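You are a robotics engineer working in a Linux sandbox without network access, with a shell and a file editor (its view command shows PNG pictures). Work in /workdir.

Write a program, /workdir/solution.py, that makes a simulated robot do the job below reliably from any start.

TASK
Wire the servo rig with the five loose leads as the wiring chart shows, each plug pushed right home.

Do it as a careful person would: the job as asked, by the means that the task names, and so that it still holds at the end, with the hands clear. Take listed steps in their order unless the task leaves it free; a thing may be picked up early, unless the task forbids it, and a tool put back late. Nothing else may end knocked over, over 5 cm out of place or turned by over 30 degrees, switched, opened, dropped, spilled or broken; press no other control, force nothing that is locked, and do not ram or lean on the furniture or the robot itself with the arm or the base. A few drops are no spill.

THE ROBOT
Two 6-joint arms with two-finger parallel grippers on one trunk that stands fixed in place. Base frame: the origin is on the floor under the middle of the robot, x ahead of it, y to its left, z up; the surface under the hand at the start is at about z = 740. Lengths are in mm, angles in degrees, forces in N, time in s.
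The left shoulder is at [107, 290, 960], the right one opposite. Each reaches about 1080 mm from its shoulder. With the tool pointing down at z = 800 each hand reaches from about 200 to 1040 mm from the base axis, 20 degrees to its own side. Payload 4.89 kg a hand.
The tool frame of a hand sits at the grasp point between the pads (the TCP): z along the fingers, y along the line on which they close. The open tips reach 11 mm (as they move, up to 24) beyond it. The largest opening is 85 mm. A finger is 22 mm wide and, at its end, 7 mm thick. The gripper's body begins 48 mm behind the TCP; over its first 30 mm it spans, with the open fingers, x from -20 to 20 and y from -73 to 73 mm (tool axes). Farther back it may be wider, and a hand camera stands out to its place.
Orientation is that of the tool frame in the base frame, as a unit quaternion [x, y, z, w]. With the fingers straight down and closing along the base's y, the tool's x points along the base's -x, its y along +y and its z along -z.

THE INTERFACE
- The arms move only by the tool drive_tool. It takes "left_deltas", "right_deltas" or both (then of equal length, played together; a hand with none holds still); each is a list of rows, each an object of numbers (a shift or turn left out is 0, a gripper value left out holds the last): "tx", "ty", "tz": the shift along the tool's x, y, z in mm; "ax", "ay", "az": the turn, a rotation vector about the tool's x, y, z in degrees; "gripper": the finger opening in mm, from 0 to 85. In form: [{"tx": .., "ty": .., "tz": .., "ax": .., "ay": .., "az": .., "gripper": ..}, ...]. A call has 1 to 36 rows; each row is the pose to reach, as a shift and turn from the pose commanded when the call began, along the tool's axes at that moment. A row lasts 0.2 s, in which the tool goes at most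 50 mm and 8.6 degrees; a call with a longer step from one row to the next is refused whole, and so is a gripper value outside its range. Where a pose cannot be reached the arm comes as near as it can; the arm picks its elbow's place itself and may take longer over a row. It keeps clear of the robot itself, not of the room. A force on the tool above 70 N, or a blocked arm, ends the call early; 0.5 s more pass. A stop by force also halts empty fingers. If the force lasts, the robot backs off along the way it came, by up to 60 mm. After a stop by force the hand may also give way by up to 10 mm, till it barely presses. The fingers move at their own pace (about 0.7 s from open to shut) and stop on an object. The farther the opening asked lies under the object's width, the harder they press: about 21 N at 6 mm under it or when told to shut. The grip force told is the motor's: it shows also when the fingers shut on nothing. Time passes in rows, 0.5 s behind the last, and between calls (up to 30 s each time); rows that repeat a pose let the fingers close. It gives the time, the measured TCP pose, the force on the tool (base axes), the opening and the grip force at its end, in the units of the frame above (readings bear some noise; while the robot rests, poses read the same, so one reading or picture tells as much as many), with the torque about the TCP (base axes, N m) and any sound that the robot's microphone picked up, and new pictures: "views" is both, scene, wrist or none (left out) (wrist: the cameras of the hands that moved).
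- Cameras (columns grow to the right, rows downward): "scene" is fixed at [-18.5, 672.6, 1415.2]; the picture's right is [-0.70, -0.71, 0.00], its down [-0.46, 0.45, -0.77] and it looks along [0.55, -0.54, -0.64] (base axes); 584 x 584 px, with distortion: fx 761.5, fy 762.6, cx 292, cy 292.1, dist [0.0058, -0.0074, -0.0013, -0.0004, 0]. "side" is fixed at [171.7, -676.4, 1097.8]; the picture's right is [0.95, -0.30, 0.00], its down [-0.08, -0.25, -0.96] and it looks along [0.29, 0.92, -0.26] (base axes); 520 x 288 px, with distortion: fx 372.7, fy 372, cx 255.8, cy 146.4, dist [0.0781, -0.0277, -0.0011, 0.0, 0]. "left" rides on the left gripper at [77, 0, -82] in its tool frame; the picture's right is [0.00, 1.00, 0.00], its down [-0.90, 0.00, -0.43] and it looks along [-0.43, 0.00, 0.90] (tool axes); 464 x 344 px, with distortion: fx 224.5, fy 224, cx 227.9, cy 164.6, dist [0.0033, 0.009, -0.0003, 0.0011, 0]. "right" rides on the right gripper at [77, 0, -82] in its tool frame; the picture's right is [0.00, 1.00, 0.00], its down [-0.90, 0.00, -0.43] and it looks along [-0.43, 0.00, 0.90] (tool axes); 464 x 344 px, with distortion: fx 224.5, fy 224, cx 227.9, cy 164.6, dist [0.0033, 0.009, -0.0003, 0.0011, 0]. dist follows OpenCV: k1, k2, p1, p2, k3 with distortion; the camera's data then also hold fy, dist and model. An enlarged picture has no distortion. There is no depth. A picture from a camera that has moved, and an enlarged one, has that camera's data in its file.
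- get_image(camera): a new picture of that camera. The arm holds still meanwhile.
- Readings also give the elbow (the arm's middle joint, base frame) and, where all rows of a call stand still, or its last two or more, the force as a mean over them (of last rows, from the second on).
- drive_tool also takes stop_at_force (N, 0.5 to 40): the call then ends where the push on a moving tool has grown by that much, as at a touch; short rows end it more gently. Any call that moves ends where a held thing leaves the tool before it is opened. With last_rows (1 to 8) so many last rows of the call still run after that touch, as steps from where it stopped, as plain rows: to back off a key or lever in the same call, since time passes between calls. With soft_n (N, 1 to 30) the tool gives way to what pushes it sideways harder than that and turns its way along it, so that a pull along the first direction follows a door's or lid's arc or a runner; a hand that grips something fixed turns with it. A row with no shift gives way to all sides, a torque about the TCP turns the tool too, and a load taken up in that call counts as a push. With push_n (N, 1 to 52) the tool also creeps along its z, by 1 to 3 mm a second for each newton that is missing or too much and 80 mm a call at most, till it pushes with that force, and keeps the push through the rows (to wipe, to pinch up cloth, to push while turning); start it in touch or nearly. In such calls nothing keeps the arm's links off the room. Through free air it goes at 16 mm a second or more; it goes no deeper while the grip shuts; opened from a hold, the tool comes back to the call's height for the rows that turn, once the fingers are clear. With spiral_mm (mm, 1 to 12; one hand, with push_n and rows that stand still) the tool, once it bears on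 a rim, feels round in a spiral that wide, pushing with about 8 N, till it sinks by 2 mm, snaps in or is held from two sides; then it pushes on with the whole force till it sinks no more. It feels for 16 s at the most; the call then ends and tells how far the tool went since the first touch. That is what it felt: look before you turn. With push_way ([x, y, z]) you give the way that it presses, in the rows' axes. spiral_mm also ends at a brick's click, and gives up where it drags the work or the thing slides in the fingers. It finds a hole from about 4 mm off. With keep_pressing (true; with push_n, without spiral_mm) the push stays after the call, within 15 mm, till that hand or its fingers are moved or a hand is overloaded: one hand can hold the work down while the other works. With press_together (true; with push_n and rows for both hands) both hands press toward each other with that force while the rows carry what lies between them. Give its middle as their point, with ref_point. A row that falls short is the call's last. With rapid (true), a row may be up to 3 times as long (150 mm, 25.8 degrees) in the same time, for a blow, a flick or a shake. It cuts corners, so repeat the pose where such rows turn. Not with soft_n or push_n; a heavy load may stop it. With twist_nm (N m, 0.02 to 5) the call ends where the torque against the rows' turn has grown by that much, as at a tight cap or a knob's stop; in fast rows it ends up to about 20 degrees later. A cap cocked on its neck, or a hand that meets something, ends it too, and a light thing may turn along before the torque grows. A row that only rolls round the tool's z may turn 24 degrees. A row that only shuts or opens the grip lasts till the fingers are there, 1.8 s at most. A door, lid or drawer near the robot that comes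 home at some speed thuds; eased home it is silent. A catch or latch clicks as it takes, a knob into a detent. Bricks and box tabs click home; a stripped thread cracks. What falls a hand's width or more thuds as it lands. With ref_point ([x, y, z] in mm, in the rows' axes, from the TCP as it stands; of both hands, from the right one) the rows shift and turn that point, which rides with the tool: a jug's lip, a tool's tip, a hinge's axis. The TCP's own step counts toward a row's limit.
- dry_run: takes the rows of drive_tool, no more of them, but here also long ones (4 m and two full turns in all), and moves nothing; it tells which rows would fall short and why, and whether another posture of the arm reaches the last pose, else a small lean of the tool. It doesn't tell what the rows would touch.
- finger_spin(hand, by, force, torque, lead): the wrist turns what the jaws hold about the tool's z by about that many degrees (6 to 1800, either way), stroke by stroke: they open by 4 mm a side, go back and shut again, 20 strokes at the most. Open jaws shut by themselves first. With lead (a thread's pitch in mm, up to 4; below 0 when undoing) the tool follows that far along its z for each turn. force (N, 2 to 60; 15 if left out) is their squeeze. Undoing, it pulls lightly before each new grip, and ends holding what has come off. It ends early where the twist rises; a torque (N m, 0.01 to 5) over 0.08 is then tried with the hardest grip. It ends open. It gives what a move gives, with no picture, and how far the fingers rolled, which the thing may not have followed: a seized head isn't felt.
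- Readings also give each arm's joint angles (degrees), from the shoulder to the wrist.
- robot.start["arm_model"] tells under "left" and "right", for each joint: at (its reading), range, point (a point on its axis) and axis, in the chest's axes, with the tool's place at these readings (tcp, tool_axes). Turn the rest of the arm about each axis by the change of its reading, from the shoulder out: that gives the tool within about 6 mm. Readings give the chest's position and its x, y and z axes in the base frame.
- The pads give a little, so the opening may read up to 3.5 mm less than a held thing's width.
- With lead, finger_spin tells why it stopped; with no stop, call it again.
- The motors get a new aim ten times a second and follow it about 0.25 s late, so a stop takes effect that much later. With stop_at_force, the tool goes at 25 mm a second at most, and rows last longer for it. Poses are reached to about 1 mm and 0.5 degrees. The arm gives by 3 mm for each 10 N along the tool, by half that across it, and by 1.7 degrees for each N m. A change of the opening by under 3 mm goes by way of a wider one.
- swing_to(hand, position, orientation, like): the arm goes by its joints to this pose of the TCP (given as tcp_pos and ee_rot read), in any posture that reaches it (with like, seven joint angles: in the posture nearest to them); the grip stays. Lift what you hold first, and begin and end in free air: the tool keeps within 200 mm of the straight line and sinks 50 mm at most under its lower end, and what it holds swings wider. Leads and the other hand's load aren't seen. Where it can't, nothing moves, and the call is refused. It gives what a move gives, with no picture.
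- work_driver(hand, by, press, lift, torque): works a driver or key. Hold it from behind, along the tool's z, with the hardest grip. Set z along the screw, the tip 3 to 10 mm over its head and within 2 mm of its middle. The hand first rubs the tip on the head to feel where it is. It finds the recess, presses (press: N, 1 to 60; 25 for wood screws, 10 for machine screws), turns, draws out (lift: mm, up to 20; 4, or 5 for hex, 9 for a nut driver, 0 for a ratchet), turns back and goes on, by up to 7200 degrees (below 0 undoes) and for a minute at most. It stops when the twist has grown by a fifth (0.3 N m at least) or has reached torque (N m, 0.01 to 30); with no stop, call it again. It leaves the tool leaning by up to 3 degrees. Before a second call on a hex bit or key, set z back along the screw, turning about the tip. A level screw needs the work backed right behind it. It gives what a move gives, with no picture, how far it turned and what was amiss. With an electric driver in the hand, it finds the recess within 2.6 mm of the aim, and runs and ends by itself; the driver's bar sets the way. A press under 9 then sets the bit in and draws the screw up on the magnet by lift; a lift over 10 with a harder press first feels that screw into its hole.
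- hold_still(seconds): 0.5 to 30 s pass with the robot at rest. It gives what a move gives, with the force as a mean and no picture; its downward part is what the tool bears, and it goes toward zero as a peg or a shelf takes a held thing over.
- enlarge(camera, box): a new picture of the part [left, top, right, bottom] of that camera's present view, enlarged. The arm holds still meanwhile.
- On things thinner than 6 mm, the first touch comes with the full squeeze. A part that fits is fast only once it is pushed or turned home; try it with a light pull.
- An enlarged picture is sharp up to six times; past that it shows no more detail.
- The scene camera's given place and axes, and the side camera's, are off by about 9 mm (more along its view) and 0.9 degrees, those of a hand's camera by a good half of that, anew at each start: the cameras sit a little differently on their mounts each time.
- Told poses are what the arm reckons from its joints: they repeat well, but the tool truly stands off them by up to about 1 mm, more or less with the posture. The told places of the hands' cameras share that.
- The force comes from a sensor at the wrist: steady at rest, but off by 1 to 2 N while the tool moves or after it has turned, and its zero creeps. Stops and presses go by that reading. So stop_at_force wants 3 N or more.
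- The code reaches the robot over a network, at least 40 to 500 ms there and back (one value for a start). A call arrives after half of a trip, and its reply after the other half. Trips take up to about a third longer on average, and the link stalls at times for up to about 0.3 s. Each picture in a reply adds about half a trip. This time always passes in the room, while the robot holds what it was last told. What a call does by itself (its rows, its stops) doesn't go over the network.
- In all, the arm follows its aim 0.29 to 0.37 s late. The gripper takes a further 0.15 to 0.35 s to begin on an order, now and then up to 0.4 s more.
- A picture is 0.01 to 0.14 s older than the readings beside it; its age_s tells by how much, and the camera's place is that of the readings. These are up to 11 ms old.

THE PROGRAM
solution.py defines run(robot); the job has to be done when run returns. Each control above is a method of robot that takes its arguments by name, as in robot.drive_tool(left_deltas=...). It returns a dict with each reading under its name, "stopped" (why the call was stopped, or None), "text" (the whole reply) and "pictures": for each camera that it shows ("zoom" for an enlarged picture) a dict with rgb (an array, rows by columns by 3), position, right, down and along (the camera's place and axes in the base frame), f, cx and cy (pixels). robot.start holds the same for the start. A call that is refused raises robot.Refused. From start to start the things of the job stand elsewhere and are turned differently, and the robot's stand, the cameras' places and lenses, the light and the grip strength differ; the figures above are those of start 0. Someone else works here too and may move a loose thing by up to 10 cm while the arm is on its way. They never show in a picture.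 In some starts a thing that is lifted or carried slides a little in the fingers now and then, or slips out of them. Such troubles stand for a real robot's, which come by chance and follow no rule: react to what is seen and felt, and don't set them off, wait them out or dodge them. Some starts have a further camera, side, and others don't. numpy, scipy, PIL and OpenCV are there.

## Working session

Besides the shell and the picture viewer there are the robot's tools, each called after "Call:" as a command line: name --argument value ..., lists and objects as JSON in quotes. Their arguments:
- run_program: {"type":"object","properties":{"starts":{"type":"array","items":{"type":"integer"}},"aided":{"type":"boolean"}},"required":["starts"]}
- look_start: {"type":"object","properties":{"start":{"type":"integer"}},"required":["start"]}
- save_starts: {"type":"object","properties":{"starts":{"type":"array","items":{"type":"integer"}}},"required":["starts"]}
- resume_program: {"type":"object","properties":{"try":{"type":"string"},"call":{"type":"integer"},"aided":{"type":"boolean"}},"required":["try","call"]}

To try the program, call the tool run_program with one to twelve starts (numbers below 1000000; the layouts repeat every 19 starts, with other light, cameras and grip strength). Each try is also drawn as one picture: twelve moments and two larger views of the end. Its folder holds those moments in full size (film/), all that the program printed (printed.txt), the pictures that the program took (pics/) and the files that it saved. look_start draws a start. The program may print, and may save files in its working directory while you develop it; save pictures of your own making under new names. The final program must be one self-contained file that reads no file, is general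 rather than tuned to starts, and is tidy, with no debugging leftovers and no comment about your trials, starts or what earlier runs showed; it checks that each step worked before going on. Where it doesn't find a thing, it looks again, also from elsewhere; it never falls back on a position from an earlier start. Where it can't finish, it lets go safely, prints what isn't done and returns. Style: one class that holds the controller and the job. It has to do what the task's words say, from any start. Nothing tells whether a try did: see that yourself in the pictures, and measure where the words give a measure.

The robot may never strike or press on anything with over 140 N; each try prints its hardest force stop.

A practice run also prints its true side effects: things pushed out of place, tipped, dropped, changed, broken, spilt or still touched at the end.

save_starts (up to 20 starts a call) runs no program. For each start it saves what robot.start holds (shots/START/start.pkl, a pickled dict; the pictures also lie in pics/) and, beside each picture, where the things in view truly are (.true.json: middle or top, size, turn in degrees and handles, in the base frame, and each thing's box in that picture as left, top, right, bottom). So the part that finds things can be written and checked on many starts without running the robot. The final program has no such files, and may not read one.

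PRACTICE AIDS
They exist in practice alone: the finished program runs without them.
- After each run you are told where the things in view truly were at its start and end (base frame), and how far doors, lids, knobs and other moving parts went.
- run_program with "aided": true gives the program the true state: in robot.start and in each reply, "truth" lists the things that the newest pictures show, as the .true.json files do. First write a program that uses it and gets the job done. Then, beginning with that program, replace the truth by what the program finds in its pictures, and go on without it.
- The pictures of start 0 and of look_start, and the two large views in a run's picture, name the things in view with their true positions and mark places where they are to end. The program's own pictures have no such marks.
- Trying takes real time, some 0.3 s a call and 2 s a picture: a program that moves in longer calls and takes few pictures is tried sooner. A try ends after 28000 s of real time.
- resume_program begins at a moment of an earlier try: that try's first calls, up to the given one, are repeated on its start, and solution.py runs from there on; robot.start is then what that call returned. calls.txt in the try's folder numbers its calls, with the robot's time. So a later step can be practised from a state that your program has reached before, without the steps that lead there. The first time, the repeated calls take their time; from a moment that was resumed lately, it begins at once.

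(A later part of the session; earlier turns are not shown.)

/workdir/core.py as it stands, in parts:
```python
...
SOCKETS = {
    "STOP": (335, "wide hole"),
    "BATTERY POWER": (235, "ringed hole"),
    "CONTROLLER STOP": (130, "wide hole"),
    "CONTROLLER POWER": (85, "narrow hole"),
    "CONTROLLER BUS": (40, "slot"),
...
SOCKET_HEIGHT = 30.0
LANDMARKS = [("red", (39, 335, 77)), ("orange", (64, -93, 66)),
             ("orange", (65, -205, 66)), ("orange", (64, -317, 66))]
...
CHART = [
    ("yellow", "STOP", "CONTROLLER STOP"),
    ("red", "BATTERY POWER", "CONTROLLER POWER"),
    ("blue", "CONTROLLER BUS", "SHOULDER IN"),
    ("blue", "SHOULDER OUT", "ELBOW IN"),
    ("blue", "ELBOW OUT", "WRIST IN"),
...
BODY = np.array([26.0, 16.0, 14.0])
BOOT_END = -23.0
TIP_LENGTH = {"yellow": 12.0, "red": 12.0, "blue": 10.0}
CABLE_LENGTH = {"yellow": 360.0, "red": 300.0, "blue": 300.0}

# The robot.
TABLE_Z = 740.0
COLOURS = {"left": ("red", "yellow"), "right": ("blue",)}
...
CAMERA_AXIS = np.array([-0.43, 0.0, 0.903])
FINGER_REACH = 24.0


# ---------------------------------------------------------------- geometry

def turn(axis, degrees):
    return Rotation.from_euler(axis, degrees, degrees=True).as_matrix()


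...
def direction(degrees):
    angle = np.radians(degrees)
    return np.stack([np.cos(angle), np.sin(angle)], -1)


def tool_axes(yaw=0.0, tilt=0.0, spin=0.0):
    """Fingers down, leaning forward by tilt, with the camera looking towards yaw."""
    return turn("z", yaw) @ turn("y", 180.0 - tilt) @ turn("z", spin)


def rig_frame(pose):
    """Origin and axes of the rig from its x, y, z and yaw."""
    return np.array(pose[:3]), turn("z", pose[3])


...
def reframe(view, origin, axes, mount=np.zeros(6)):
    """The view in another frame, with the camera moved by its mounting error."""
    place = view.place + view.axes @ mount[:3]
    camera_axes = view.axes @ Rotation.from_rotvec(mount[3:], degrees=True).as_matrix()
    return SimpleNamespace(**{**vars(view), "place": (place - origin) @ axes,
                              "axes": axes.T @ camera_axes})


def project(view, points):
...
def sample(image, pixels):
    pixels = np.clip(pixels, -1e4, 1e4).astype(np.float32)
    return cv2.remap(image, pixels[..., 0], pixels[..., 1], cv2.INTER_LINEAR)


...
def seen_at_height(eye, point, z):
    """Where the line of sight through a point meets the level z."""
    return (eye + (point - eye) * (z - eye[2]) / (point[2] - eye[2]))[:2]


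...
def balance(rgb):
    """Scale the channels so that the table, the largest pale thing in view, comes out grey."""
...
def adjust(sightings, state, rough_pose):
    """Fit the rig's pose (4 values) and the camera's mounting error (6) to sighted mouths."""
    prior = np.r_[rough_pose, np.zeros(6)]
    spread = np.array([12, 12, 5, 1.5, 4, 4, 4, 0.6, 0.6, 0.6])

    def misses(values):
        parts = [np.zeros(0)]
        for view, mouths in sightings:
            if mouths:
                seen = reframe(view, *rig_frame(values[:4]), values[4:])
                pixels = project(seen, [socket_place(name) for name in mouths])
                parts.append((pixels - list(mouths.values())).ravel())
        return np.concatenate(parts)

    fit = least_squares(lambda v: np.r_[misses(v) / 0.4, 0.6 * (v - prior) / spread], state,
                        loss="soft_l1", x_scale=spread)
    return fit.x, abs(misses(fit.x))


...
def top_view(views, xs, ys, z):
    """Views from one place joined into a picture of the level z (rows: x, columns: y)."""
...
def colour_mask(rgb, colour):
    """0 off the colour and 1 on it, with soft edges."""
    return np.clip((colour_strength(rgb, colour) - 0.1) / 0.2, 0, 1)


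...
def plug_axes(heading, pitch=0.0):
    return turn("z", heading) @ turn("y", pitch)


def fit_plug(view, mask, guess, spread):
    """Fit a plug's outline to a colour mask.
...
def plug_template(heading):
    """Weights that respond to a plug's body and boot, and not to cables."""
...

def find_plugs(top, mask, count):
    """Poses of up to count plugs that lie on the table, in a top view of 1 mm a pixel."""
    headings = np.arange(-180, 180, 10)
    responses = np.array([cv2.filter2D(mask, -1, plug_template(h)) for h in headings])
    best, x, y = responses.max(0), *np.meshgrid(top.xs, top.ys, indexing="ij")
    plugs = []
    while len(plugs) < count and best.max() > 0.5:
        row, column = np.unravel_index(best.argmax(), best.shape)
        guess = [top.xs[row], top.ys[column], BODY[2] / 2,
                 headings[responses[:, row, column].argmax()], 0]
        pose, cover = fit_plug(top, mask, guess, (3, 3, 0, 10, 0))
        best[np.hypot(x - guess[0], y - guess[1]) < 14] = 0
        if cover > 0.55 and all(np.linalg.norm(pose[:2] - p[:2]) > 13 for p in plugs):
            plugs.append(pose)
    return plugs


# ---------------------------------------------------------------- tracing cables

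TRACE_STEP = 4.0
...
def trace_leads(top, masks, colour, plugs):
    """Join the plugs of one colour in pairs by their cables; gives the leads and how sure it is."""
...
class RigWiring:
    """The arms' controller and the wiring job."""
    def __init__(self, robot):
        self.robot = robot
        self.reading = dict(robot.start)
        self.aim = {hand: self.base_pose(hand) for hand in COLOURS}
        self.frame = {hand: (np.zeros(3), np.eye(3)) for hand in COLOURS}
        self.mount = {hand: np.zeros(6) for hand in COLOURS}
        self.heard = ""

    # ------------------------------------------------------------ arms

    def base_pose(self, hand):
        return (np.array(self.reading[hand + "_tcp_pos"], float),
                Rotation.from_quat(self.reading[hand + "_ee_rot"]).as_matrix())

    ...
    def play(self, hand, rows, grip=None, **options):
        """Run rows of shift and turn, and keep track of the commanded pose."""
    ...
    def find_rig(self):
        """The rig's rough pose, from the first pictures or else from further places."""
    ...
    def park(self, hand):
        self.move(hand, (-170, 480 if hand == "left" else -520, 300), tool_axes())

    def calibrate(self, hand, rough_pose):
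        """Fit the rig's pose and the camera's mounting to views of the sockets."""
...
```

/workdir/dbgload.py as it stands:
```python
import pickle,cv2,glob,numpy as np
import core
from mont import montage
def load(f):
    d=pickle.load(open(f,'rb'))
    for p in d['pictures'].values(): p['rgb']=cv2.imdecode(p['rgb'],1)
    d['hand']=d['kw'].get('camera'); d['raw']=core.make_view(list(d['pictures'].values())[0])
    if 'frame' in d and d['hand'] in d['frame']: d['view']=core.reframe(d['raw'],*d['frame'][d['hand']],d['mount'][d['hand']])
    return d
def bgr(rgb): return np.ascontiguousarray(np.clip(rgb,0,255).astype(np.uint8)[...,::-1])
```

View /workdir/v/grip.png

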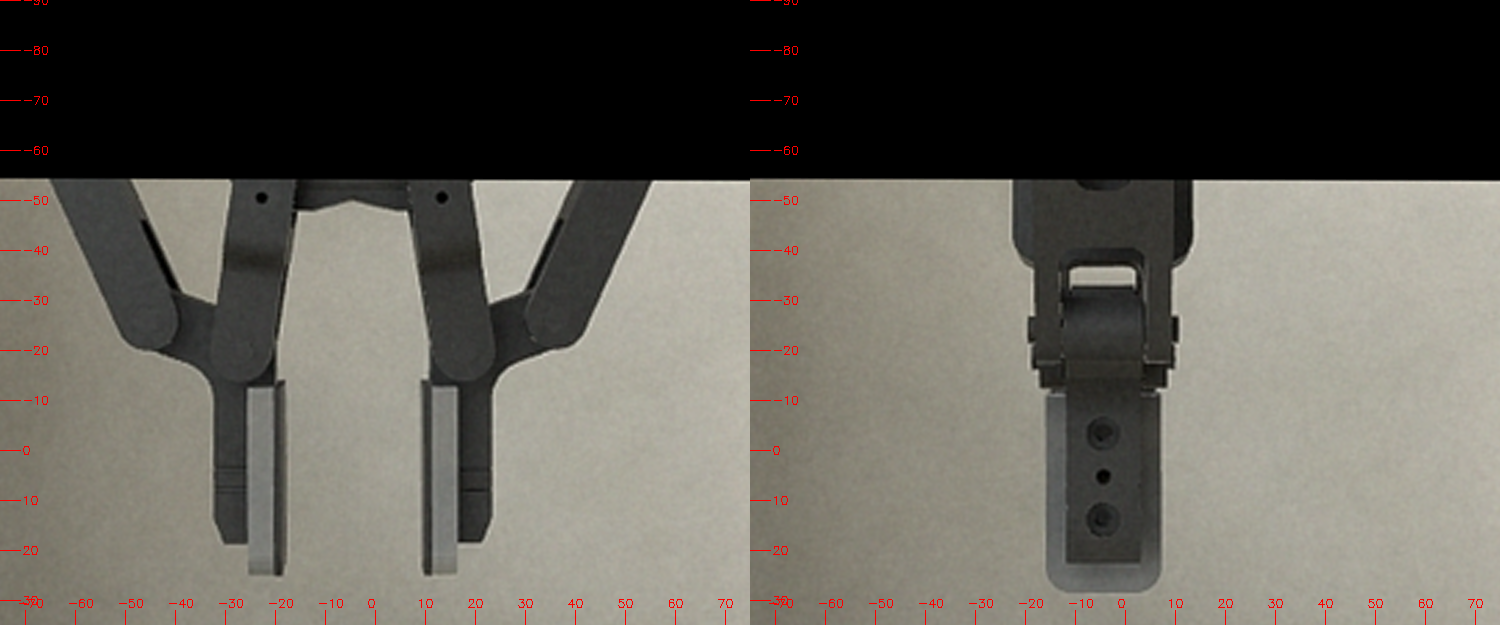

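```bash
cd /workdir; cat t2.py; cat mont.py; ls runs/006_start1 | head -50; python3 - <<'E'
import json
d=json.load(open('shots/3/pics/000_left.true.json')) if False else None
import glob
print(glob.glob('shots/3/*')+glob.glob('shots/3/pics/*'))
E
```

```text
from dbgload import *
from core import *
import sys,time
np.set_printoptions(suppress=True,precision=1)
ims=[]
for d in sys.argv[1:]:
    fs=sorted(glob.glob(d+'/p*_survey.pkl'))
    for k in (0,2):
        ds=[load(f) for f in fs[k:k+2]]; h=ds[0]['hand']
        t=time.time()
        top=top_view([x['view'] for x in ds],np.arange(-400,30.),np.arange(-560,560.),4.0)
        masks={c:colour_mask(top.rgb,c)*(top.xs[:,None]<-2) for c in TIP_LENGTH}
        im=bgr(top.rgb)
        o,A=ds[0]['frame'][h]
        truth=[t for x in ds for t in x.get('truth',[])]
        for c in COLOURS[h]:
            P=[SimpleNamespace(pose=p) for p in find_plugs(top,masks[c].astype(np.float32),6 if c=='blue' else 2)]
            t1=time.time()-t
            err=[]
            for p in P:
                w=o+A@p.pose[:3]; T=min((t for t in truth if t['name']==c+' plug'),key=lambda t:np.linalg.norm(w-t['centre']))
                err.append(np.r_[(w-T['centre'])[:2],wrap(p.pose[3]-T['yaw']-90)])
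                a=project(top,p.pose[:3]); b=project(top,p.pose[:3]+np.r_[20*direction(p.pose[3]),0]); cv2.line(im,tuple(a.astype(int)),tuple(b.astype(int)),(0,255,0),1)
            leads,m=trace_leads(top,masks,c,P)
            print(d[-8:],c,len(P),'err',abs(np.array(err)).max(0),'margin',round(m,1),[(round(l.cost,1),4*len(l.course)-4,round(l.turn)) for l in leads],round(t1,1),round(time.time()-t,1))
            for l,col in zip(leads,[(255,255,255),(0,255,255),(255,0,255)]):
                cv2.polylines(im,[(l.course[:,::-1]-[top.ys[0],top.xs[0]]).round().astype(np.int32)],False,col,1)
        ims.append(im[::-1,::-1][:, 0:760] if h=='left' else im[::-1,::-1][:,360:])
cv2.imwrite('v/a.png',montage(ims,2))
import sys, cv2, numpy as np
def montage(ims, cols, scale=1.0, labels=None):
    ims=[cv2.resize(i,None,fx=scale,fy=scale,interpolation=cv2.INTER_AREA if scale<1 else cv2.INTER_CUBIC) if scale!=1 else i.copy() for i in ims]
    h=max(i.shape[0] for i in ims); w=max(i.shape[1] for i in ims)
    rows=(len(ims)+cols-1)//cols
    out=np.zeros((rows*h,cols*w,3),np.uint8)
    for k,i in enumerate(ims):
        if labels: cv2.putText(i,str(labels[k]),(4,16),0,0.5,(0,255,255),2)
        out[k//cols*h:k//cols*h+i.shape[0],k%cols*w:k%cols*w+i.shape[1]]=i
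    return out
if __name__=='__main__':
    out,cols,scale=sys.argv[1],int(sys.argv[2]),float(sys.argv[3])
    fs=sys.argv[4:]
    cv2.imwrite(out,montage([cv2.imread(f) for f in fs],cols,scale,[f[-28:] for f in fs]))
calls.txt
film
film.png
p003_calibrate.pkl
p005_calibrate.pkl
p007_calibrate.pkl
p009_calibrate.pkl
p011_calibrate.pkl
p013_calibrate.pkl
p015_calibrate.pkl
p017_calibrate.pkl
p019_survey.pkl
p020_survey.pkl
p023_calibrate.pkl
p025_calibrate.pkl
p027_calibrate.pkl
p029_calibrate.pkl
p031_calibrate.pkl
p033_calibrate.pkl
p035_calibrate.pkl
p037_calibrate.pkl
p039_survey.pkl
p040_survey.pkl
pics
printed.txt
solution.py
['shots/3/start.pkl', 'shots/3/pics', 'shots/3/pics/000_scene.png', 'shots/3/pics/000_left.json', 'shots/3/pics/000_left.png', 'shots/3/pics/000_side.true.json', 'shots/3/pics/000_scene.json', 'shots/3/pics/000_scene.true.json', 'shots/3/pics/000_right.true.json', 'shots/3/pics/000_right.png', 'shots/3/pics/000_left.true.json', 'shots/3/pics/000_side.json', 'shots/3/pics/000_right.json', 'shots/3/pics/000_side.png']
```

```bash
cd /workdir; nproc; free -g; python3 - <<'E'
from dbgload import *
f=sorted(glob.glob('runs/006_start1/p*.pkl'))[-1]
d=load(f); print(d.keys()); print(d['text'][:1500]); print(d['truth'][:30])
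E
```

```text
2
               total        used        free      shared  buff/cache   available
Mem:               3           0           3           0           0           3
Swap:              0           0           0
dict_keys(['stopped', 'text', '1.87 times; it has an f, cx and cy of its own', 'truth', 'pictures', 'kw', 'frame', 'mount', 'hand', 'raw', 'view'])
1.87 times; it has an f, cx and cy of its own
[{'name': 'yellow lead', 'centre': [323.0, 111.0, 743.0], 'corners': [[262.0, 89.0, 742.0], [396.0, 40.0, 747.0], [417.0, 148.0, 747.0], [295.0, 164.0, 742.0]], 'top_z': 747.0}, {'name': 'yellow plug', 'centre': [439.0, 144.0, 747.0], 'size': [16.0, 14.0, 48.0], 'yaw': -101.0, 'tilt': 90, 'foot_top_z': [740.0, 754.0]}, {'name': 'yellow plug', 'centre': [418.0, 36.0, 747.0], 'size': [16.0, 14.0, 48.0], 'yaw': -101.0, 'tilt': 90, 'foot_top_z': [740.0, 754.0]}, {'name': 'red lead', 'centre': [277.0, 214.0, 743.0], 'corners': [[226.0, 230.0, 742.0], [235.0, 179.0, 742.0], [355.0, 196.0, 747.0], [339.0, 265.0, 747.0]], 'top_z': 747.0}, {'name': 'red plug', 'centre': [360.0, 270.0, 747.0], 'size': [16.0, 14.0, 48.0], 'yaw': -76.0, 'tilt': 90, 'foot_top_z': [740.0, 754.0]}, {'name': 'red plug', 'centre': [376.0, 202.0, 747.0], 'size': [16.0, 14.0, 48.0], 'yaw': -76.0, 'tilt': 90, 'foot_top_z': [740.0, 754.0]}, {'name': 'blue lead', 'centre': [279.0, -88.0, 743.0], 'corners': [[228.0, -72.0, 742.0], [233.0, -121.0, 742.0], [354.0, -108.0, 747.0], [346.0, -44.0, 747.0]], 'top_z': 747.0}, {'name': 'blue plug', 'centre': [366.0, -39.0, 747.0], 'size': [16.0, 14.0, 46.0], 'yaw': -78.0, 'tilt': 90, 'foot_top_z': [740.0, 754.0]}, {'name': 'blue plug', 'centre': [375.0, -104.0, 747.0], 'size': [16.0, 14.0, 46.0], 'yaw': -78.0, 'tilt': 90, 'foot_top_z': [740.0, 754.0]}, {'name':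 'blue lead', 'centre': [290.0, -180.0, 743.0], 'corners': [[234.0, -189.0, 742.0], [348.0, -233.0, 747.0], [369.0, -170.0, 747.0], [251.0, -143.0, 742.0]], 'top_z': 747.0}, {'name': 'blue plug', 'centre': [389.0, -175.0, 747.0], 'size': [16.0, 14.0, 46.0], 'yaw': -105.0, 'tilt': 90, 'foot_top_z': [740.0, 754.0]}, {'name': 'blue plug', 'centre': [368.0, -240.0, 747.0], 'size': [16.0, 14.0, 46.0], 'yaw': -109.0, 'tilt': 90, 'foot_top_z': [740.0, 754.0]}, {'name': 'blue lead', 'centre': [392.0, -258.0, 743.0], 'corners': [[340.0, -297.0, 742.0], [356.0, -315.0, 742.0], [457.0, -192.0, 747.0], [448.0, -190.0, 747.0]], 'top_z': 747.0}, {'name': 'blue plug', 'centre': [477.0, -197.0, 747.0], 'size': [16.0, 14.0, 46.0], 'yaw': -105.0, 'tilt': 90, 'foot_top_z': [740.0, 754.0]}, {'name': 'blue plug', 'centre': [459.0, -265.0, 747.0], 'size': [16.0, 14.0, 46.0], 'yaw': -105.0, 'tilt': 90, 'foot_top_z': [740.0, 754.0]}, {'name': 'rig stop button', 'centre': [548.0, 285.0, 813.0], 'handles': [[548.0, 285.0, 820.0]], 'moves': 'slides', 'axis': [0.0, 0.0, -1.0], 'now': -0.0, 'shut_open': [0.0, 5.0]}]
```

```bash
cd /workdir; cat > src/30_plan.py <<'E'


# ---------------------------------------------------------------- planning

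def home_pose(socket):
    return np.array([-BODY[0] / 2, SOCKETS[socket][0], SOCKET_HEIGHT, 0.0, 0.0])


def local_points(points, place, heading):
    """Points (x, y) as seen from a place, along and across a heading."""
    return (points[..., :2] - place[:2]) @ turn("z", heading)[:2, :2]


def cable_points(top, lead):
    """Points of a lead's cable, with the height to which its plugs hold it up."""
    reach = np.arange(len(lead.course)) * TRACE_STEP
    height = np.full(len(reach), CABLE_RADIUS)
    for end, distance in zip(lead.ends, (reach, reach[::-1])):
        rise = end.pose[2] - CABLE_RADIUS
        share = np.minimum(distance / (45.0 * rise ** 0.25), 1)
        height += rise * (1 - share) ** 3 * (1 + 3 * share)
    share = (top.place[2] - height) / (top.place[2] - top.z)
    return np.c_[top.place[:2] + (lead.course - top.place[:2]) * share[:, None], height]


def plug_points(plug):
    """Points (x, y, top) that cover a plug from its boot to its tip."""
    tip = BODY[0] / 2 + TIP_LENGTH[plug.colour]
    body = [(x, y, 7.0) for x in np.linspace(-11.2, 11.2, 7) for y in (-6.2, 0, 6.2)]
    ends = [(x, y, 4.0) for x in (-21, -16, 16, tip - 2) for y in (-2.2, 2.2)]
    return plug.pose[:3] + np.array(body + ends) @ plug_axes(plug.pose[3]).T


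def rig_points():
    face = [(1.8, y, 58.0) for y in np.arange(-380.0, 380.0, 4)]
    board = [(-0.2, y, 8.0) for y in np.arange(-400.0, 400.0, 4)]
    button = np.c_[LANDMARKS[0][1][:2] + 18 * direction(np.arange(0, 360, 20.0)), np.full(18, 84)]
    return np.vstack([face, board, button])


def obstacles(leads, plug):
    """Points (x, y, top) of all that the hand must not meet when it grips this plug."""
    plugs = [end for lead in leads for end in lead.ends if end is not plug]
    bodies = np.vstack([plug_points(end) for end in plugs + [plug]])
    parts = [rig_points()] + [plug_points(end) for end in plugs]
    for lead in leads:
        points = lead.points + [0, 0, CABLE_RADIUS]
        if any(end is plug for end in lead.ends):
            points = points[:-6] if lead.ends[1] is plug else points[6:]
        parts.append(points)
    return np.vstack(parts)


def clearance(points, grip):
    """How far the open hand stays from the points that reach up to its parts."""
    local = local_points(points, grip.place, grip.heading)
    least = np.inf
    for back, front, side, bottom in HAND_OUTLINE:
        tall = local[points[:, 2] > grip.place[2] + bottom - 0.5]
        beyond = np.c_[np.maximum(back - tall[:, 0], tall[:, 0] - front),
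                       abs(tall[:, 1]) - side - grip.opening / 2]
        gaps = np.linalg.norm(np.maximum(beyond, 0), axis=1) + np.minimum(beyond.max(1), 0)
        least = min(least, gaps.min(initial=np.inf) - CABLE_RADIUS)
    return least


def make_grip(pose, back, lift, opening):
    """A grip this far behind a plug's middle, with the fingertips this far over its underside."""
    place = np.r_[pose[:2] - back * direction(pose[3]), pose[2] - BODY[2] / 2 + lift]
    return SimpleNamespace(place=place, heading=pose[3], back=back, lift=lift, opening=opening)


def best_grip(leads, plug):
    """The grip on a plug's body that is firmest and has most room, with its cost."""
    points = obstacles(leads, plug)
    points = points[np.linalg.norm(points[:, :2] - plug.pose[:2], axis=1) < 130]
    best = None
    for back, lift, opening in itertools.product((3, 5.5, 8), (2.0, 5.2), (28, 22)):
        grip = make_grip(plug.pose, back, lift, opening)
        grip.room = clearance(points, grip)
        grip.cost = (0.2 * (back - 3) + 0.3 * (lift - 2) + 0.1 * (28 - opening)
                     + 1.2 * np.clip(3 - grip.room, 0, 12))
        if best is None or grip.cost < best.cost:
            best = grip
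    return best


def assign_sockets(leads):
    """Give every plug its socket, so that the leads move least and need not cross themselves."""
    def way(plug, socket):
        if plug.socket is not None:
            return 0.0 if plug.socket == socket else 1e4
        return np.linalg.norm(plug.pose[:2] - home_pose(socket)[:2]) ** 2 / 100

    def best_way(lead, left, right):
        natural = (left, right) if lead.turn > 0 else (right, left)
        return min((extra + sum(map(way, lead.ends, sockets)), sockets)
                   for extra, sockets in ((0, natural), (1500, natural[::-1])))

    for colour in TIP_LENGTH:
        group = [lead for lead in leads if lead.colour == colour]
        rows = [row[1:] for row in CHART if row[0] == colour]
        choices = [[best_way(lead, *row) for lead, row in zip(group, order)]
                   for order in itertools.permutations(rows)]
        for lead, (_, sockets) in zip(group, min(choices, key=lambda c: sum(w for w, _ in c))):
            for end, socket in zip(lead.ends, sockets):
                end.goal = socket


def wired_course(lead):
    """The loop in which a lead will lie once it is plugged in."""
    right, left = sorted(SOCKETS[end.goal][0] for end in lead.ends)
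    share = (np.arange(40) + 0.5) / 40

    def course(swing):
        headings = 180 + 180 * share + swing * np.sin(2 * np.pi * share)
        steps = direction(headings) * CABLE_LENGTH[lead.colour] / len(share)
        return [BOOT_END - BODY[0] / 2, left] + np.cumsum(steps, 0)

    return min(map(course, np.arange(-80, 30, 2)), key=lambda c: abs(c[-1, 1] - right))


def choose_step(leads):
    """The plug to do next and its grip, or None if all are in their sockets."""
    options = []
    loose = [end for lead in leads for end in lead.ends if end.socket is None]
    for lead in leads:
        others = [plug for plug in loose if not any(plug is end for end in lead.ends)]
        loop = wired_course(lead)
        covering = sum(np.clip(2 - np.linalg.norm(loop - p.pose[:2], axis=1).min() / 25, 0, 1)
                       for p in others)
        for plug, partner in (lead.ends, lead.ends[::-1]):
            if plug.socket == plug.goal:
                continue
            grip = best_grip(leads, plug)
            home = home_pose(plug.goal)
            span = np.linalg.norm(home[:2] - partner.pose[:2])
            closing = max(0.0, abs(home[1] - SOCKETS[partner.goal][0]) - span)
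            blocking = sum(p is not plug and p.pose[0] > -90 and abs(p.pose[1] - home[1]) < 45
                           for p in loose)
            cost = (grip.cost + 3 * blocking + (2 * covering if partner.socket else 3 * covering)
                    + (0 if partner.socket else 1 + closing / 30 + max(0, span - 230) / 15))
            options.append((cost, plug, grip))
    return min(options, key=lambda option: option[0])[1:] if options else None
E
cat > src/60_job.py <<'E'

    # ------------------------------------------------------------ surveying

    def use(self, hand):
        """Bring a hand into play and put the other one out of its way."""
        if self.hand != hand:
            self.park(self.hand)
            self.hand = hand

    def survey(self, outlook=(-213, 0, 398)):
        """The five leads as they lie now, or None if the picture doesn't show them all."""
        self.move(self.hand, outlook, tool_axes(), rest=1)
        views = [self.look(self.hand, box) for box in ((0, 14, 248, 200), (216, 14, 464, 200))]
        top = top_view(views, np.arange(-400.0, 30), np.arange(-520.0, 520), 4.0)
        masks = {colour: colour_mask(top.rgb, colour) * (top.xs[:, None] < -2)
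                 for colour in TIP_LENGTH}
        self.seated = {socket: colour for socket, colour in self.seated.items()
                       if shows_plug(top, masks[colour], home_pose(socket))}
        leads = []
        for colour, mask in masks.items():
            count = 2 * sum(row[0] == colour for row in CHART)
            plugs = [SimpleNamespace(colour=colour, pose=home_pose(socket), socket=socket)
                     for socket in self.seated if self.seated[socket] == colour]
            plugs += [SimpleNamespace(colour=colour, pose=pose, socket=None)
                      for pose in find_plugs(top, mask, count - len(plugs), plugs)]
            found = trace_leads(top, masks, colour, plugs)[0] if len(plugs) == count else []
            if not found:
                print("survey:", colour, len(plugs), "plugs, no leads")
                return None
            leads += found
        for lead in leads:
            lead.points = cable_points(top, lead)
        assign_sockets(leads)
        return leads

    # ------------------------------------------------------------ handling a plug

    def settle(self, place, axes, **options):
        """Go to a pose and take out what the joints' friction leaves of the way."""
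        if not self.move(self.hand, place, axes, rest=1, **options):
            return False
        miss = place - self.pose(self.hand)[0]
        if np.linalg.norm(miss) > 0.5:
            self.move(self.hand, place + miss, axes, rest=1)
        return True

    def pick(self, plug, grip):
        """Grip a plug; gives the place of its middle in the tool's frame, or None."""
        hand, up = self.hand, np.array([0, 0, 1.0])
        self.move(hand, grip.place + 95 * up, tool_axes(grip.heading), grip.opening, rest=1)
        view = self.look(hand, (150, 85, 306, 205))
        pose, cover = fit_plug(view, colour_mask(balance(view.rgb), plug.colour), plug.pose,
                               (3, 3, 0, 8, 0))
        print("  hover", np.round(pose - plug.pose, 1), round(cover, 2))
        if cover < 0.6 or np.linalg.norm(pose[:2] - plug.pose[:2]) > 7:
            return None
        grip = make_grip(pose, grip.back, grip.lift, grip.opening)
        place, axes = grip.place + FINGER_REACH * up, tool_axes(grip.heading)
        self.settle(place + 22 * up, axes)
        self.move(hand, place, axes, step=4, rest=1, stop_at_force=8)
        print("  down", np.round(self.pose(hand)[0] - place, 1), np.round(self.force(hand), 1))
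        if self.pose(hand)[0][2] > place[2] + 3:
            return None
        width = self.grip(hand, 0)
        print("  width", width)
        if not 13 < width < 17.5:
            return None
        tcp, tool = self.pose(hand)
        return np.array([((pose[:3] - tcp) @ tool)[0], 0, tcp[2] - pose[2]])

    def let_go(self):
        """Open the fingers a little and go straight up."""
        self.grip(self.hand, 24)
        place, axes = self.pose(self.hand)
        self.move(self.hand, (*place[:2], 118), axes, step=20)

    def held_view(self):
        view = self.look(self.hand, (178, 170, 278, 280))
        return reframe(view, *self.pose(self.hand))

    def carry(self, plug, held):
        """Bring the held plug to just before its socket."""
        hand, axes = self.hand, tool_axes()
        place, tool = self.pose(hand)
        before = home_pose(plug.goal)[:3] - axes @ held - [TIP_LENGTH[plug.colour] + 12, 0, 0]
        lifted = (min(place[0], before[0]), place[1], CARRY_HEIGHT)
        return (self.move(hand, (*place[:2], 45), tool, step=10)
                and self.move(hand, lifted, tool, step=20)
                and self.move(hand, (*before[:2], CARRY_HEIGHT), axes, step=25)
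                and self.settle(before, axes, step=12))

    def insert(self, plug, held):
        """Push the held plug into its socket; tells whether it went home."""
        hand, axes, ahead = self.hand, tool_axes(), np.array([1.0, 0, 0])
        home = home_pose(plug.goal)[:3] - axes @ held
        tip, rest_force = TIP_LENGTH[plug.colour], self.force(hand)
        start, frame = self.aim[hand], self.frame[hand]
        line = (start[0] - frame[0]) @ frame[1]
        self.heard = ""

        def push_to(depth, step):
            self.move(hand, (home[0] + depth, *line[1:]), axes, step=step, rest=1)
            print("  push", depth, np.round(self.pose(hand)[0] - home, 1),
                  np.round(self.force(hand) - rest_force, 1), self.heard)
            return home[0] - self.pose(hand)[0][0], (rest_force - self.force(hand))[0]

        short, force = push_to(7 - tip, 4)
        if short > tip - 2.5:
            self.play(hand, [np.zeros(6)] * 3, push_n=16, spiral_mm=5, push_way=[-1, 0, 0])
            self.aim[hand] = self.base_pose(hand)
            line = self.pose(hand)[0]
            short = home[0] - line[0]
            print("  spiral", np.round(line - home, 1), self.heard)
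            if short > tip - 4:
                return False
        short, force = push_to(7.5, 3)
        self.move(hand, self.pose(hand)[0] - 0.5 * ahead, axes, rest=1)
        return short < (3.0 if "snap" in self.heard else 1.0)

    def put_down(self, held):
        hand = self.hand
        place, axes = self.pose(hand)
        self.move(hand, (min(place[0], -70), *place[1:]), axes, step=10)
        self.move(hand, (min(place[0], -70), place[1], held[2] + 7.5), axes, step=5,
                  stop_at_force=8)

    def wire(self, plug, grip):
        self.use("right" if plug.colour in COLOURS["right"] else "left")
        held = self.pick(plug, grip)
        if held is not None:
            self.held_view()
            if self.carry(plug, held):
                self.held_view()
                if self.insert(plug, held):
                    self.seated[plug.goal] = plug.colour
                else:
                    self.put_down(held)
            else:
                print("  carry failed", self.reading["stopped"], self.reading["text"][-300:])
        self.let_go()
        if plug.goal in self.seated:
            self.look(self.hand, (150, 85, 306, 205))

    def run(self):
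        rough_pose = self.find_rig()
        for hand in COLOURS:
            self.frame[hand] = rig_frame(rough_pose)
        self.hand = "left"
        for hand in ("right", "left"):
            self.use(hand)
            print("calibrated", hand, self.calibrate(hand, rough_pose))
        misses = 0
        for _ in range(16):
            leads = self.survey((-213, (0, 120, -120)[misses % 3], 398))
            if leads is None:
                misses += 1
                if misses > 2:
                    break
                continue
            misses = 0
            step = choose_step(leads)
            if step is None:
                break
            plug, grip = step
            print(round(self.reading["clock"]), plug.goal, np.round(plug.pose), grip.back, grip.lift,
                  grip.opening, "room", round(grip.room, 1))
            self.wire(plug, grip)
        print("seated", len(self.seated))
E
python3 - <<'E'
import re
p='/workdir/src/00_head.py'; s=open(p).read()
s=s.replace('''CABLE_LENGTH = {"yellow": 360.0, "red": 300.0, "blue": 300.0}
''','''CABLE_LENGTH = {"yellow": 360.0, "red": 300.0, "blue": 300.0}
CABLE_RADIUS = 1.8
''').replace('''FINGER_REACH = 24.0
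''','''FINGER_REACH = 24.0
CARRY_HEIGHT = 80.0
# The hand as boxes: back, front, reach past the pad's face, and height over the fingertips.
HAND_OUTLINE = [(-11, 11, 7, 0), (-7.5, 7.5, 14, 6), (-15, 15, 33, 38), (-20, 20, 55, 60),
                (-105, -50, 25, 80)]
''')
open(p,'w').write(s)
p='/workdir/src/20_leads.py'; s=open(p).read()
s=s.replace('''def find_plugs(top, mask, count):
    """Poses of up to count plugs that lie on the table, in a top view of 1 mm a pixel."""
    headings = np.arange(-180, 180, 10)
    responses = np.array([cv2.filter2D(mask, -1, plug_template(h)) for h in headings])
    best, x, y = responses.max(0), *np.meshgrid(top.xs, top.ys, indexing="ij")
    plugs = []
''','''def find_plugs(top, mask, count, known):
    """Poses of up to count more plugs that lie on the table, in a top view of 1 mm a pixel."""
    if count == 0:
        return []
    headings = np.arange(-180, 180, 10)
    responses = np.array([cv2.filter2D(mask, -1, plug_template(h)) for h in headings])
    best, x, y = responses.max(0), *np.meshgrid(top.xs, top.ys, indexing="ij")
    for plug in known:
        middle = seen_at_height(top.place, plug.pose[:3], top.z)
        best[np.hypot(x - middle[0], y - middle[1]) < 20] = 0
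    plugs = []
''')
s=s.replace('''# ---------------------------------------------------------------- tracing cables
''','''def shows_plug(view, mask, pose):
    """Whether a boot and the start of a cable are where those of a plug at this pose would be."""
    x, y = np.meshgrid(np.arange(-34.0, -22), np.arange(-3.0, 4), indexing="ij")
    points = pose[:3] + np.stack([x, y, 0 * x], -1) @ plug_axes(*pose[3:]).T
    return sample(mask, project(view, points)).max(1).mean() > 0.5


# ---------------------------------------------------------------- tracing cables
''')
open(p,'w').write(s)
p='/workdir/src/50_ctl.py'; s=open(p).read()
s=s.replace('''        self.heard = ""

    # ---''','''        self.heard = ""
        self.hand = "left"
        self.seated = {}

    # ---''',1)
open(p,'w').write(s)
p='/workdir/src/10_geo.py'; s=open(p).read()
s=s.replace("spread = np.array([12, 12, 5, 1.5,","spread = np.array([12, 12, 1.5, 1.5,")
open(p,'w').write(s)
E
cat > debug.py <<'E'


import pickle as _pk
class _Spy:
    def __init__(s,robot):
        s.r=robot; s.start=robot.start; s.Refused=robot.Refused; s.n=0; s.tag=''; s.job=None
    def __getattr__(s,name):
        f=getattr(s.r,name)
        def call(**kw):
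            r=f(**kw); s.n+=1
            if r.get('pictures'):
                import sys
                fr=sys._getframe(1); names=[]
                while fr is not None and len(names)<4: names.append(fr.f_code.co_name); fr=fr.f_back
                who=[n for n in names if n not in('look','snapshot','<listcomp>')][0]
                d=dict(r); d['kw']=kw; d['pictures']={k:{**p,'rgb':cv2.imencode('.png',p['rgb'])[1]} for k,p in r['pictures'].items()}
                if s.job is not None:
                    d['frame']=s.job.frame; d['mount']=s.job.mount; d['seated']=dict(s.job.seated)
                    d['reading']={k:v for k,v in s.job.reading.items() if k not in('pictures','truth')}
                _pk.dump(d,open(f'p{s.n:03d}_{who}.pkl','wb'))
            return r
        return call


def run(robot):
    np.set_printoptions(suppress=True,precision=1)
    spy=_Spy(robot); j=RigWiring(spy); spy.job=j
    j.run()
E
cat > mk.sh <<'E'
#!/bin/bash
cd /workdir; cat src/*.py > core.py; cat core.py debug.py > solution.py; python3 -c "import core"
E
chmod +x mk.sh; ./mk.sh
cat > t3.py <<'E'
from dbgload import *
from core import *
import sys,time
np.set_printoptions(suppress=True,precision=1)
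class Fake(RigWiring):
    def __init__(s,ds): s.ds=list(ds); s.hand=ds[0]['hand']; s.seated=dict(ds[0].get('seated',{}))
    def move(s,*a,**k): pass
    def look(s,h,box): return s.ds.pop(0)['view']
for d in sys.argv[1:]:
    fs=sorted(glob.glob(d+'/p*_survey.pkl'))
    ds=[load(f) for f in fs[:2]]
    t=time.time(); L=Fake(ds).survey(); print(time.time()-t)
    if L:
        for l in L: print(l.colour,[(np.round(e.pose),e.goal) for e in l.ends])
        print(choose_step(L),time.time()-t)
E
python3 t3.py runs/006_start1 runs/006_start3
```

```text
6.829727649688721
yellow [(array([-71., 194.,   7., -11.,   0.]), 'STOP'), (array([-92.,  86.,   7., -11.,   0.]), 'CONTROLLER STOP')]
red [(array([-149.,  319.,    7.,   14.,    0.]), 'BATTERY POWER'), (array([-133.,  251.,    7.,   14.,    0.]), 'CONTROLLER POWER')]
blue [(array([-142.,   11.,    7.,   12.,    0.]), 'CONTROLLER BUS'), (array([-133.,  -54.,    7.,   11.,    0.]), 'SHOULDER IN')]
blue [(array([-119., -126.,    7.,  -15.,    0.]), 'SHOULDER OUT'), (array([-140., -190.,    7.,  -19.,    0.]), 'ELBOW IN')]
blue [(array([ -31., -148.,    7.,  -15.,    0.]), 'ELBOW OUT'), (array([ -49., -215.,    7.,  -15.,    0.]), 'WRIST IN')]
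(namespace(colour='blue', pose=array([-141.9,   10.6,    7. ,   11.9,    0. ]), socket=None, goal='CONTROLLER BUS'), namespace(place=array([-144.9,   10. ,    2. ]), heading=np.float64(11.93708251766024), back=3, lift=2.0, opening=28, room=np.float64(28.724584710371698), cost=np.float64(0.0))) 6.880627155303955
7.2732253074646
yellow [(array([-92., 160.,   7.,  -8.,   0.]), 'STOP'), (array([-106.,   51.,    7.,   -7.,    0.]), 'CONTROLLER STOP')]
red [(array([-51., 242.,   7., -20.,   0.]), 'CONTROLLER POWER'), (array([-26., 308.,   7., -20.,   0.]), 'BATTERY POWER')]
blue [(array([-78.,   2.,   7.,  26.,   0.]), 'CONTROLLER BUS'), (array([-46., -60.,   7.,  26.,   0.]), 'SHOULDER IN')]
blue [(array([-167., -167.,    7.,    5.,    0.]), 'ELBOW IN'), (array([-174.,  -98.,    7.,    5.,    0.]), 'SHOULDER OUT')]
blue [(array([ -98., -260.,    7.,  -18.,    0.]), 'ELBOW OUT'), (array([-119., -327.,    7.,  -18.,    0.]), 'WRIST IN')]
(namespace(colour='blue', pose=array([ -97.5, -260.4,    7. ,  -17.9,    0. ]), socket=None, goal='ELBOW OUT'), namespace(place=array([-100.4, -259.5,    2. ]), heading=np.float64(-17.900881879381213), back=3, lift=2.0, opening=28, room=np.float64(29.492766162779137), cost=np.float64(0.0))) 7.329523324966431
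```

Call:
run_program --starts '[1,3]' --aided true

```text
start 1: the program ran to its end; ended at 547 s after 304 calls; force stops 2, the hardest at 70 N; side effects: none; picture: runs/008_start1/film.png
truly, at the start (base frame, mm): yellow lead middle [323.0, 111.0, 743.0]; yellow plug middle [439.0, 144.0, 747.0], turned -101.0 degrees; yellow plug middle [418.0, 36.0, 747.0], turned -101.0 degrees; red lead middle [277.0, 214.0, 743.0]; red plug middle [360.0, 270.0, 747.0], turned -76.0 degrees; red plug middle [376.0, 202.0, 747.0], turned -76.0 degrees; blue lead middle [279.0, -88.0, 743.0]; blue plug middle [366.0, -39.0, 747.0], turned -78.0 degrees; blue plug middle [375.0, -104.0, 747.0], turned -78.0 degrees; blue lead middle [290.0, -180.0, 743.0]; blue plug middle [389.0, -175.0, 747.0], turned -105.0 degrees; blue plug middle [368.0, -240.0, 747.0], turned -109.0 degrees; blue lead middle [392.0, -258.0, 743.0]; blue plug middle [477.0, -197.0, 747.0], turned -105.0 degrees; blue plug middle [459.0, -265.0, 747.0], turned -105.0 degrees; rig stop button middle [548.0, 285.0, 813.0], slid to -0.0 (shut 0.0, open 5.0)
truly, at the end (base frame, mm): yellow lead middle [428.0, 140.0, 752.0]; yellow plug middle [497.0, 285.0, 770.0], turned -90.0 degrees; yellow plug middle [491.0, -39.0, 747.0], turned -151.0 degrees; red lead middle [410.0, 113.0, 754.0]; red plug middle [497.0, 185.0, 769.0], turned -90.0 degrees; red plug middle [497.0, 35.0, 770.0], turned -90.0 degrees; blue lead middle [402.0, -71.0, 750.0]; blue plug middle [487.0, -14.0, 760.0], turned -84.0 degrees; blue plug middle [496.0, -116.0, 770.0], turned -90.0 degrees; blue lead middle [405.0, -195.0, 756.0]; blue plug middle [496.0, -154.0, 770.0], turned -90.0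 degrees; blue plug middle [496.0, -236.0, 770.0], turned -90.0 degrees; blue lead middle [426.0, -356.0, 756.0]; blue plug middle [496.0, -274.0, 770.0], turned -90.0 degrees; blue plug middle [496.0, -356.0, 770.0], turned -90.0 degrees; wiring chart middle [732.0, -36.0, 873.0], turned -83.0 degrees
truly, parts that move: rig stop button slides from 0 (shut) to 5 (open) mm: -0 at the start, -0 to -0 on the way, -0 at the end
-0.7  0.1]
  width 16.1
  push -3.0 [-5.5  0.  -0.3] [-5.9 -1.7  2.2] 
  push 7.5 [ 0.3 -0.1 -0.1] [-23.3  -3.    6.2] heard: snap
214 ELBOW OUT [ -58. -199.    7.   19.    0.] 3 2.0 28 room 28.7
  hover [-0.5 -0.3  0.   0.8  0. ] 1.0
  down [-0.3  0.1 -0. ] [0.9 0.2 0.5]
  width 16.1
  push -3.0 [-5.1  0.  -0.3] [-7.3 -1.8  1.2] 
  push 7.5 [ 0.7 -0.3 -0.4] [-24.6  -2.8   6.7] heard: snap
250 ELBOW IN [-140. -190.    7.  -19.    0.] 3 2.0 28 room 30.3
  hover [-0.5 -0.6  0.   0.2  0. ] 1.0
  down [0.1 0.8 0.7] [-0.1  1.4  0.6]
  width 16.1
  push -3.0 [-5.4 -0.5 -0.3] [-6.5 -0.7  0.8] 
  push 7.5 [ 0.8 -0.3  0. ] [-21.1  -1.    2.3] heard: snap
288 SHOULDER OUT [ -97. -101.    7.   37.    0.] 3 2.0 28 room 20.0
  hover [-0.6 -0.7  0.   0.3  0. ] 1.0
  down [-0.2  0.2  0.1] [ 0.4  0.5 -0.1]
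  width 16.1
  push -3.0 [-5.4 -0.3 -0.2] [-7.9 -2.   1.5] 
  push 7.5 [ 0.3 -0.4  0. ] [-24.5  -3.6   5.8] heard: snap
327 CONTROLLER POWER [-134.  252.    7.   14.    0.] 3 2.0 28 room 18.4
  hover [-0.1 -0.3  0.  -0.8  0. ] 1.0
  down [0.1 0.3 0.4] [-0.2 -0.9 -0.2]
  width 16.1
  push -5.0 [-6.3 -0.6 -0. ] [-4.2 -0.2  1. ] 
  push 7.5 [ 0.3 -0.6  0.3] [-23.4   1.6   5.1] heard: snap
367 BATTERY POWER [-140.  296.    7.   80.    0.] 3 2.0 28 room 30.8
  hover [-0.8  1.2  0.   0.5  0. ] 1.0
  down [-0.1  0.1  0.2] [0.6 0.1 0.1]
  width 16.1
  push -5.0 [-5.9 -0.3 -0.6] [-4.4 -0.   0.2] 
  push 7.5 [ 0.8 -0.5 -0.2] [-22.3  -0.2   5.7] heard: snap
406 STOP [-71. 194.   7. -10.   0.] 3 2.0 28 room 3.1
  hover [-0.9  0.7  0.  -0.4  0. ] 1.0
  down [ 0.1  0.1 -0.1] [-1.2 -0.3  0.4]
  width 16.1
  push -5.0 [-6.4 -0.3 -0. ] [-5.3 -3.6  0.8] 
  push 7.5 [-0.3 -0.3  0.2] [-26.3  -3.4   7.7] heard: snap
441 CONTROLLER STOP [-41.  36.   7. -41.   0.] 3 2.0 28 room -12.6
  hover [-1.3  1.6  0.  -0.5  0. ] 0.8
  down [ 0.1 -0.6 17.2] [-2.1 -0.2  0.4]
survey: yellow 2 plugs, no leads
464 CONTROLLER STOP [-46.  41.   7. -41.   0.] 8 2.0 28 room -2.4
  hover [ 2.4 -3.8  0.  -2.9  0. ] 0.94
  down [ 0.6 -0.4  2.4] [ 0.4 -1.3  5.7]
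  width 3.9
491 CONTROLLER STOP [-18.  11.   7. -56.   0.] 3 2.0 28 room -16.7
  hover [-0.  -0.2  0.  -3.3  0. ] 0.82
  down [ 6.7  3.  40.8] [-1.  -0.5  5.6]
510 CONTROLLER STOP [-18.  11.   7. -56.   0.] 3 2.0 28 room -16.6
  hover [-0.2 -0.   0.  -2.1  0. ] 0.82
  down [-1.1  0.1 21.2] [-7.4  0.3  7.2]
531 CONTROLLER STOP [-18.  11.   7. -55.   0.] 3 2.0 28 room -16.5
  hover [-0.3 -0.2  0.  -4.1  0. ] 0.82
  down [ 1.1  0.3 50.7] [0.2 0.4 1.2]
seated 8

start 3: the program ran to its end; ended at 386 s after 260 calls; force stops 0; side effects: none; picture: runs/008_start3/film.png
truly, at the start (base frame, mm): yellow lead middle [354.0, 120.0, 743.0]; yellow plug middle [468.0, 160.0, 747.0], turned -98.0 degrees; yellow plug middle [453.0, 51.0, 747.0], turned -98.0 degrees; red lead middle [433.0, 308.0, 743.0]; red plug middle [533.0, 307.0, 747.0], turned -110.0 degrees; red plug middle [509.0, 242.0, 747.0], turned -110.0 degrees; blue lead middle [413.0, -70.0, 743.0]; blue plug middle [481.0, 3.0, 747.0], turned -63.0 degrees; blue plug middle [512.0, -60.0, 747.0], turned -63.0 degrees; blue lead middle [295.0, -141.0, 743.0]; blue plug middle [384.0, -97.0, 747.0], turned -85.0 degrees; blue plug middle [391.0, -167.0, 747.0], turned -85.0 degrees; blue lead middle [361.0, -263.0, 743.0]; blue plug middle [461.0, -259.0, 747.0], turned -108.0 degrees; blue plug middle [439.0, -326.0, 747.0], turned -108.0 degrees; rig stop button middle [598.0, 335.0, 813.0], slid to -0.0 (shut 0.0, open 5.0)
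truly, at the end (base frame, mm): yellow lead middle [451.0, 225.0, 754.0]; yellow plug middle [547.0, 335.0, 770.0], turned -90.0 degrees; yellow plug middle [547.0, 129.0, 770.0], turned -88.0 degrees; red lead middle [463.0, 172.0, 755.0]; red plug middle [547.0, 235.0, 770.0], turned -90.0 degrees; red plug middle [547.0, 85.0, 770.0], turned -90.0 degrees; blue lead middle [509.0, 50.0, 772.0]; blue plug middle [544.0, 45.0, 770.0], turned -105.0 degrees; blue plug middle [545.0, -64.0, 770.0], turned -96.0 degrees; blue lead middle [454.0, -145.0, 754.0]; blue plug middle [546.0, -104.0, 770.0], turned -90.0 degrees; blue plug middle [544.0, -186.0, 768.0], turned -89.0 degrees; blue lead middle [454.0, -265.0, 756.0]; blue plug middle [546.0, -224.0, 770.0], turned -90.0 degrees; blue plug middle [546.0, -306.0, 770.0], turned -90.0 degrees
truly, parts that move: rig stop button slides from 0 (shut) to 5 (open) mm: -0 at the start, -0 to -0 on the way, -0 at the end
  push 7.5 [ 0.4 -0.3  0.1] [-25.2  -3.3   7.9] heard: snap
79 WRIST IN [-116. -329.    7.  -46.    0.] 3 2.0 28 room 30.9
  hover [-0.3  0.6  0.  -0.2  0. ] 1.0
  down [ 0.1 -0.1  0.2] [ 0.1 -0.1  0.2]
  width 15.9
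  push -3.0 [-5.5 -0.4  0. ] [-9.4 -1.   2.4] 
  push 7.5 [-0.4 -0.5 -0.1] [-26.8  -2.    5.9] heard: snap
111 ELBOW IN [-168. -166.    7.    5.    0.] 3 2.0 28 room 27.2
  hover [-0.1  0.2  0.   0.4  0. ] 1.0
  down [-0.2  0.3 -0.4] [0.1 0.2 0.2]
  width 15.9
  push -3.0 [-5.5 -0.8 -0.4] [-7.6 -0.9  1.2] 
  push 7.5 [-1.1 -0.5  0.6] [-25.9  -2.5   7.8] 
144 CONTROLLER POWER [-51. 243.   7. -20.   0.] 3 2.0 28 room 23.6
  hover [-0.5 -0.7  0.  -0.4  0. ] 1.0
  down [ 0.5  0.1 -0.6] [ 0.1 -0.5  0.2]
  width 15.9
  push -5.0 [-6.4  0.9 -0.1] [-4.4  1.1  1. ] 
  push 7.5 [0.3 0.5 0. ] [-23.6   2.1   5.9] heard: snap
180 BATTERY POWER [-43. 272.   7.  44.   0.] 5.5 2.0 28 room 3.3
  hover [ 0.8 -0.4  0.   0.5  0. ] 1.0
  down [-0.1  0.1  0.1] [-0.3  0.2  0.1]
  width 15.9
  push -5.0 [-6.5  0.6 -0.2] [-4.   3.1  0.3] 
  push 7.5 [ 0.6  0.5 -0.3] [-24.6   5.7   6.3] heard: snap
214 SHOULDER OUT [-164.  -80.    7.   71.    0.] 3 2.0 28 room 6.6
  hover [-0.2  0.6  0.   0.2  0. ] 1.0
  down [-0.6 -0.2 -0.4] [0.1 0.6 0.2]
  width 15.9
  push -3.0 [-5.2 -0.8  0.1] [-6.6 -1.1  2.1] 
  push 7.5 [ 0.4 -0.3  0.3] [-22.1  -1.3   5. ] heard: snap
248 CONTROLLER BUS [-78.   3.   7.  26.   0.] 3 2.0 28 room 14.7
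  hover [-0.4 -0.2  0.   0.1  0. ] 1.0
  down [ 0.1 -0.2  0.1] [0.  0.2 0.6]
  width 15.9
  push -3.0 [-5.3 -0.4  0.2] [-6.2 -2.8  2.1] 
  push 7.5 [ 0.8 -0.5  0.4] [-21.   -4.9   4.6] heard: snap
279 SHOULDER IN [-42. -56.   7. -11.   0.] 3 2.0 28 room 17.8
  hover [-0.3 -0.   0.  -0.8  0. ] 1.0
  down [0.5 0.7 1.1] [ 0.3 -0.4  0.2]
  width 15.9
  push -3.0 [-5.2 -0.2 -0.1] [-6.9 -2.6  2.8] 
  push 7.5 [ 0.2 -0.5  0.1] [-21.8  -2.5   5. ] heard: snap
309 STOP [-92. 161.   7.  -7.   0.] 3 2.0 28 room 24.5
  hover [-0.4 -0.4  0.  -0.6  0. ] 1.0
  down [ 0.1  0.2 -0.2] [-0.2  0.1 -0.1]
  width 15.9
  push -5.0 [-6.3  0.7 -0.2] [-4.3  1.6  0.8] 
  push 7.5 [0.3 1.  0. ] [-22.9   0.7   5.7] heard: snap
343 CONTROLLER STOP [-71.  19.   7. -70.   0.] 3 2.0 22 room -0.7
  hover [0.5 0.2 0.  0.2 0. ] 0.87
  down [-0.2 -0.1 -0.2] [ 0.1 -0.2  0. ]
  width 15.9
  push -5.0 [-6.7  0.5 -0.2] [-5.3  4.   1.5] 
  push 7.5 [0.7 0.7 0.1] [-22.1   4.9   4.7] heard: snap
survey: blue 6 plugs, no leads
survey: blue 6 plugs, no leads
survey: blue 6 plugs, no leads
seated 8
```

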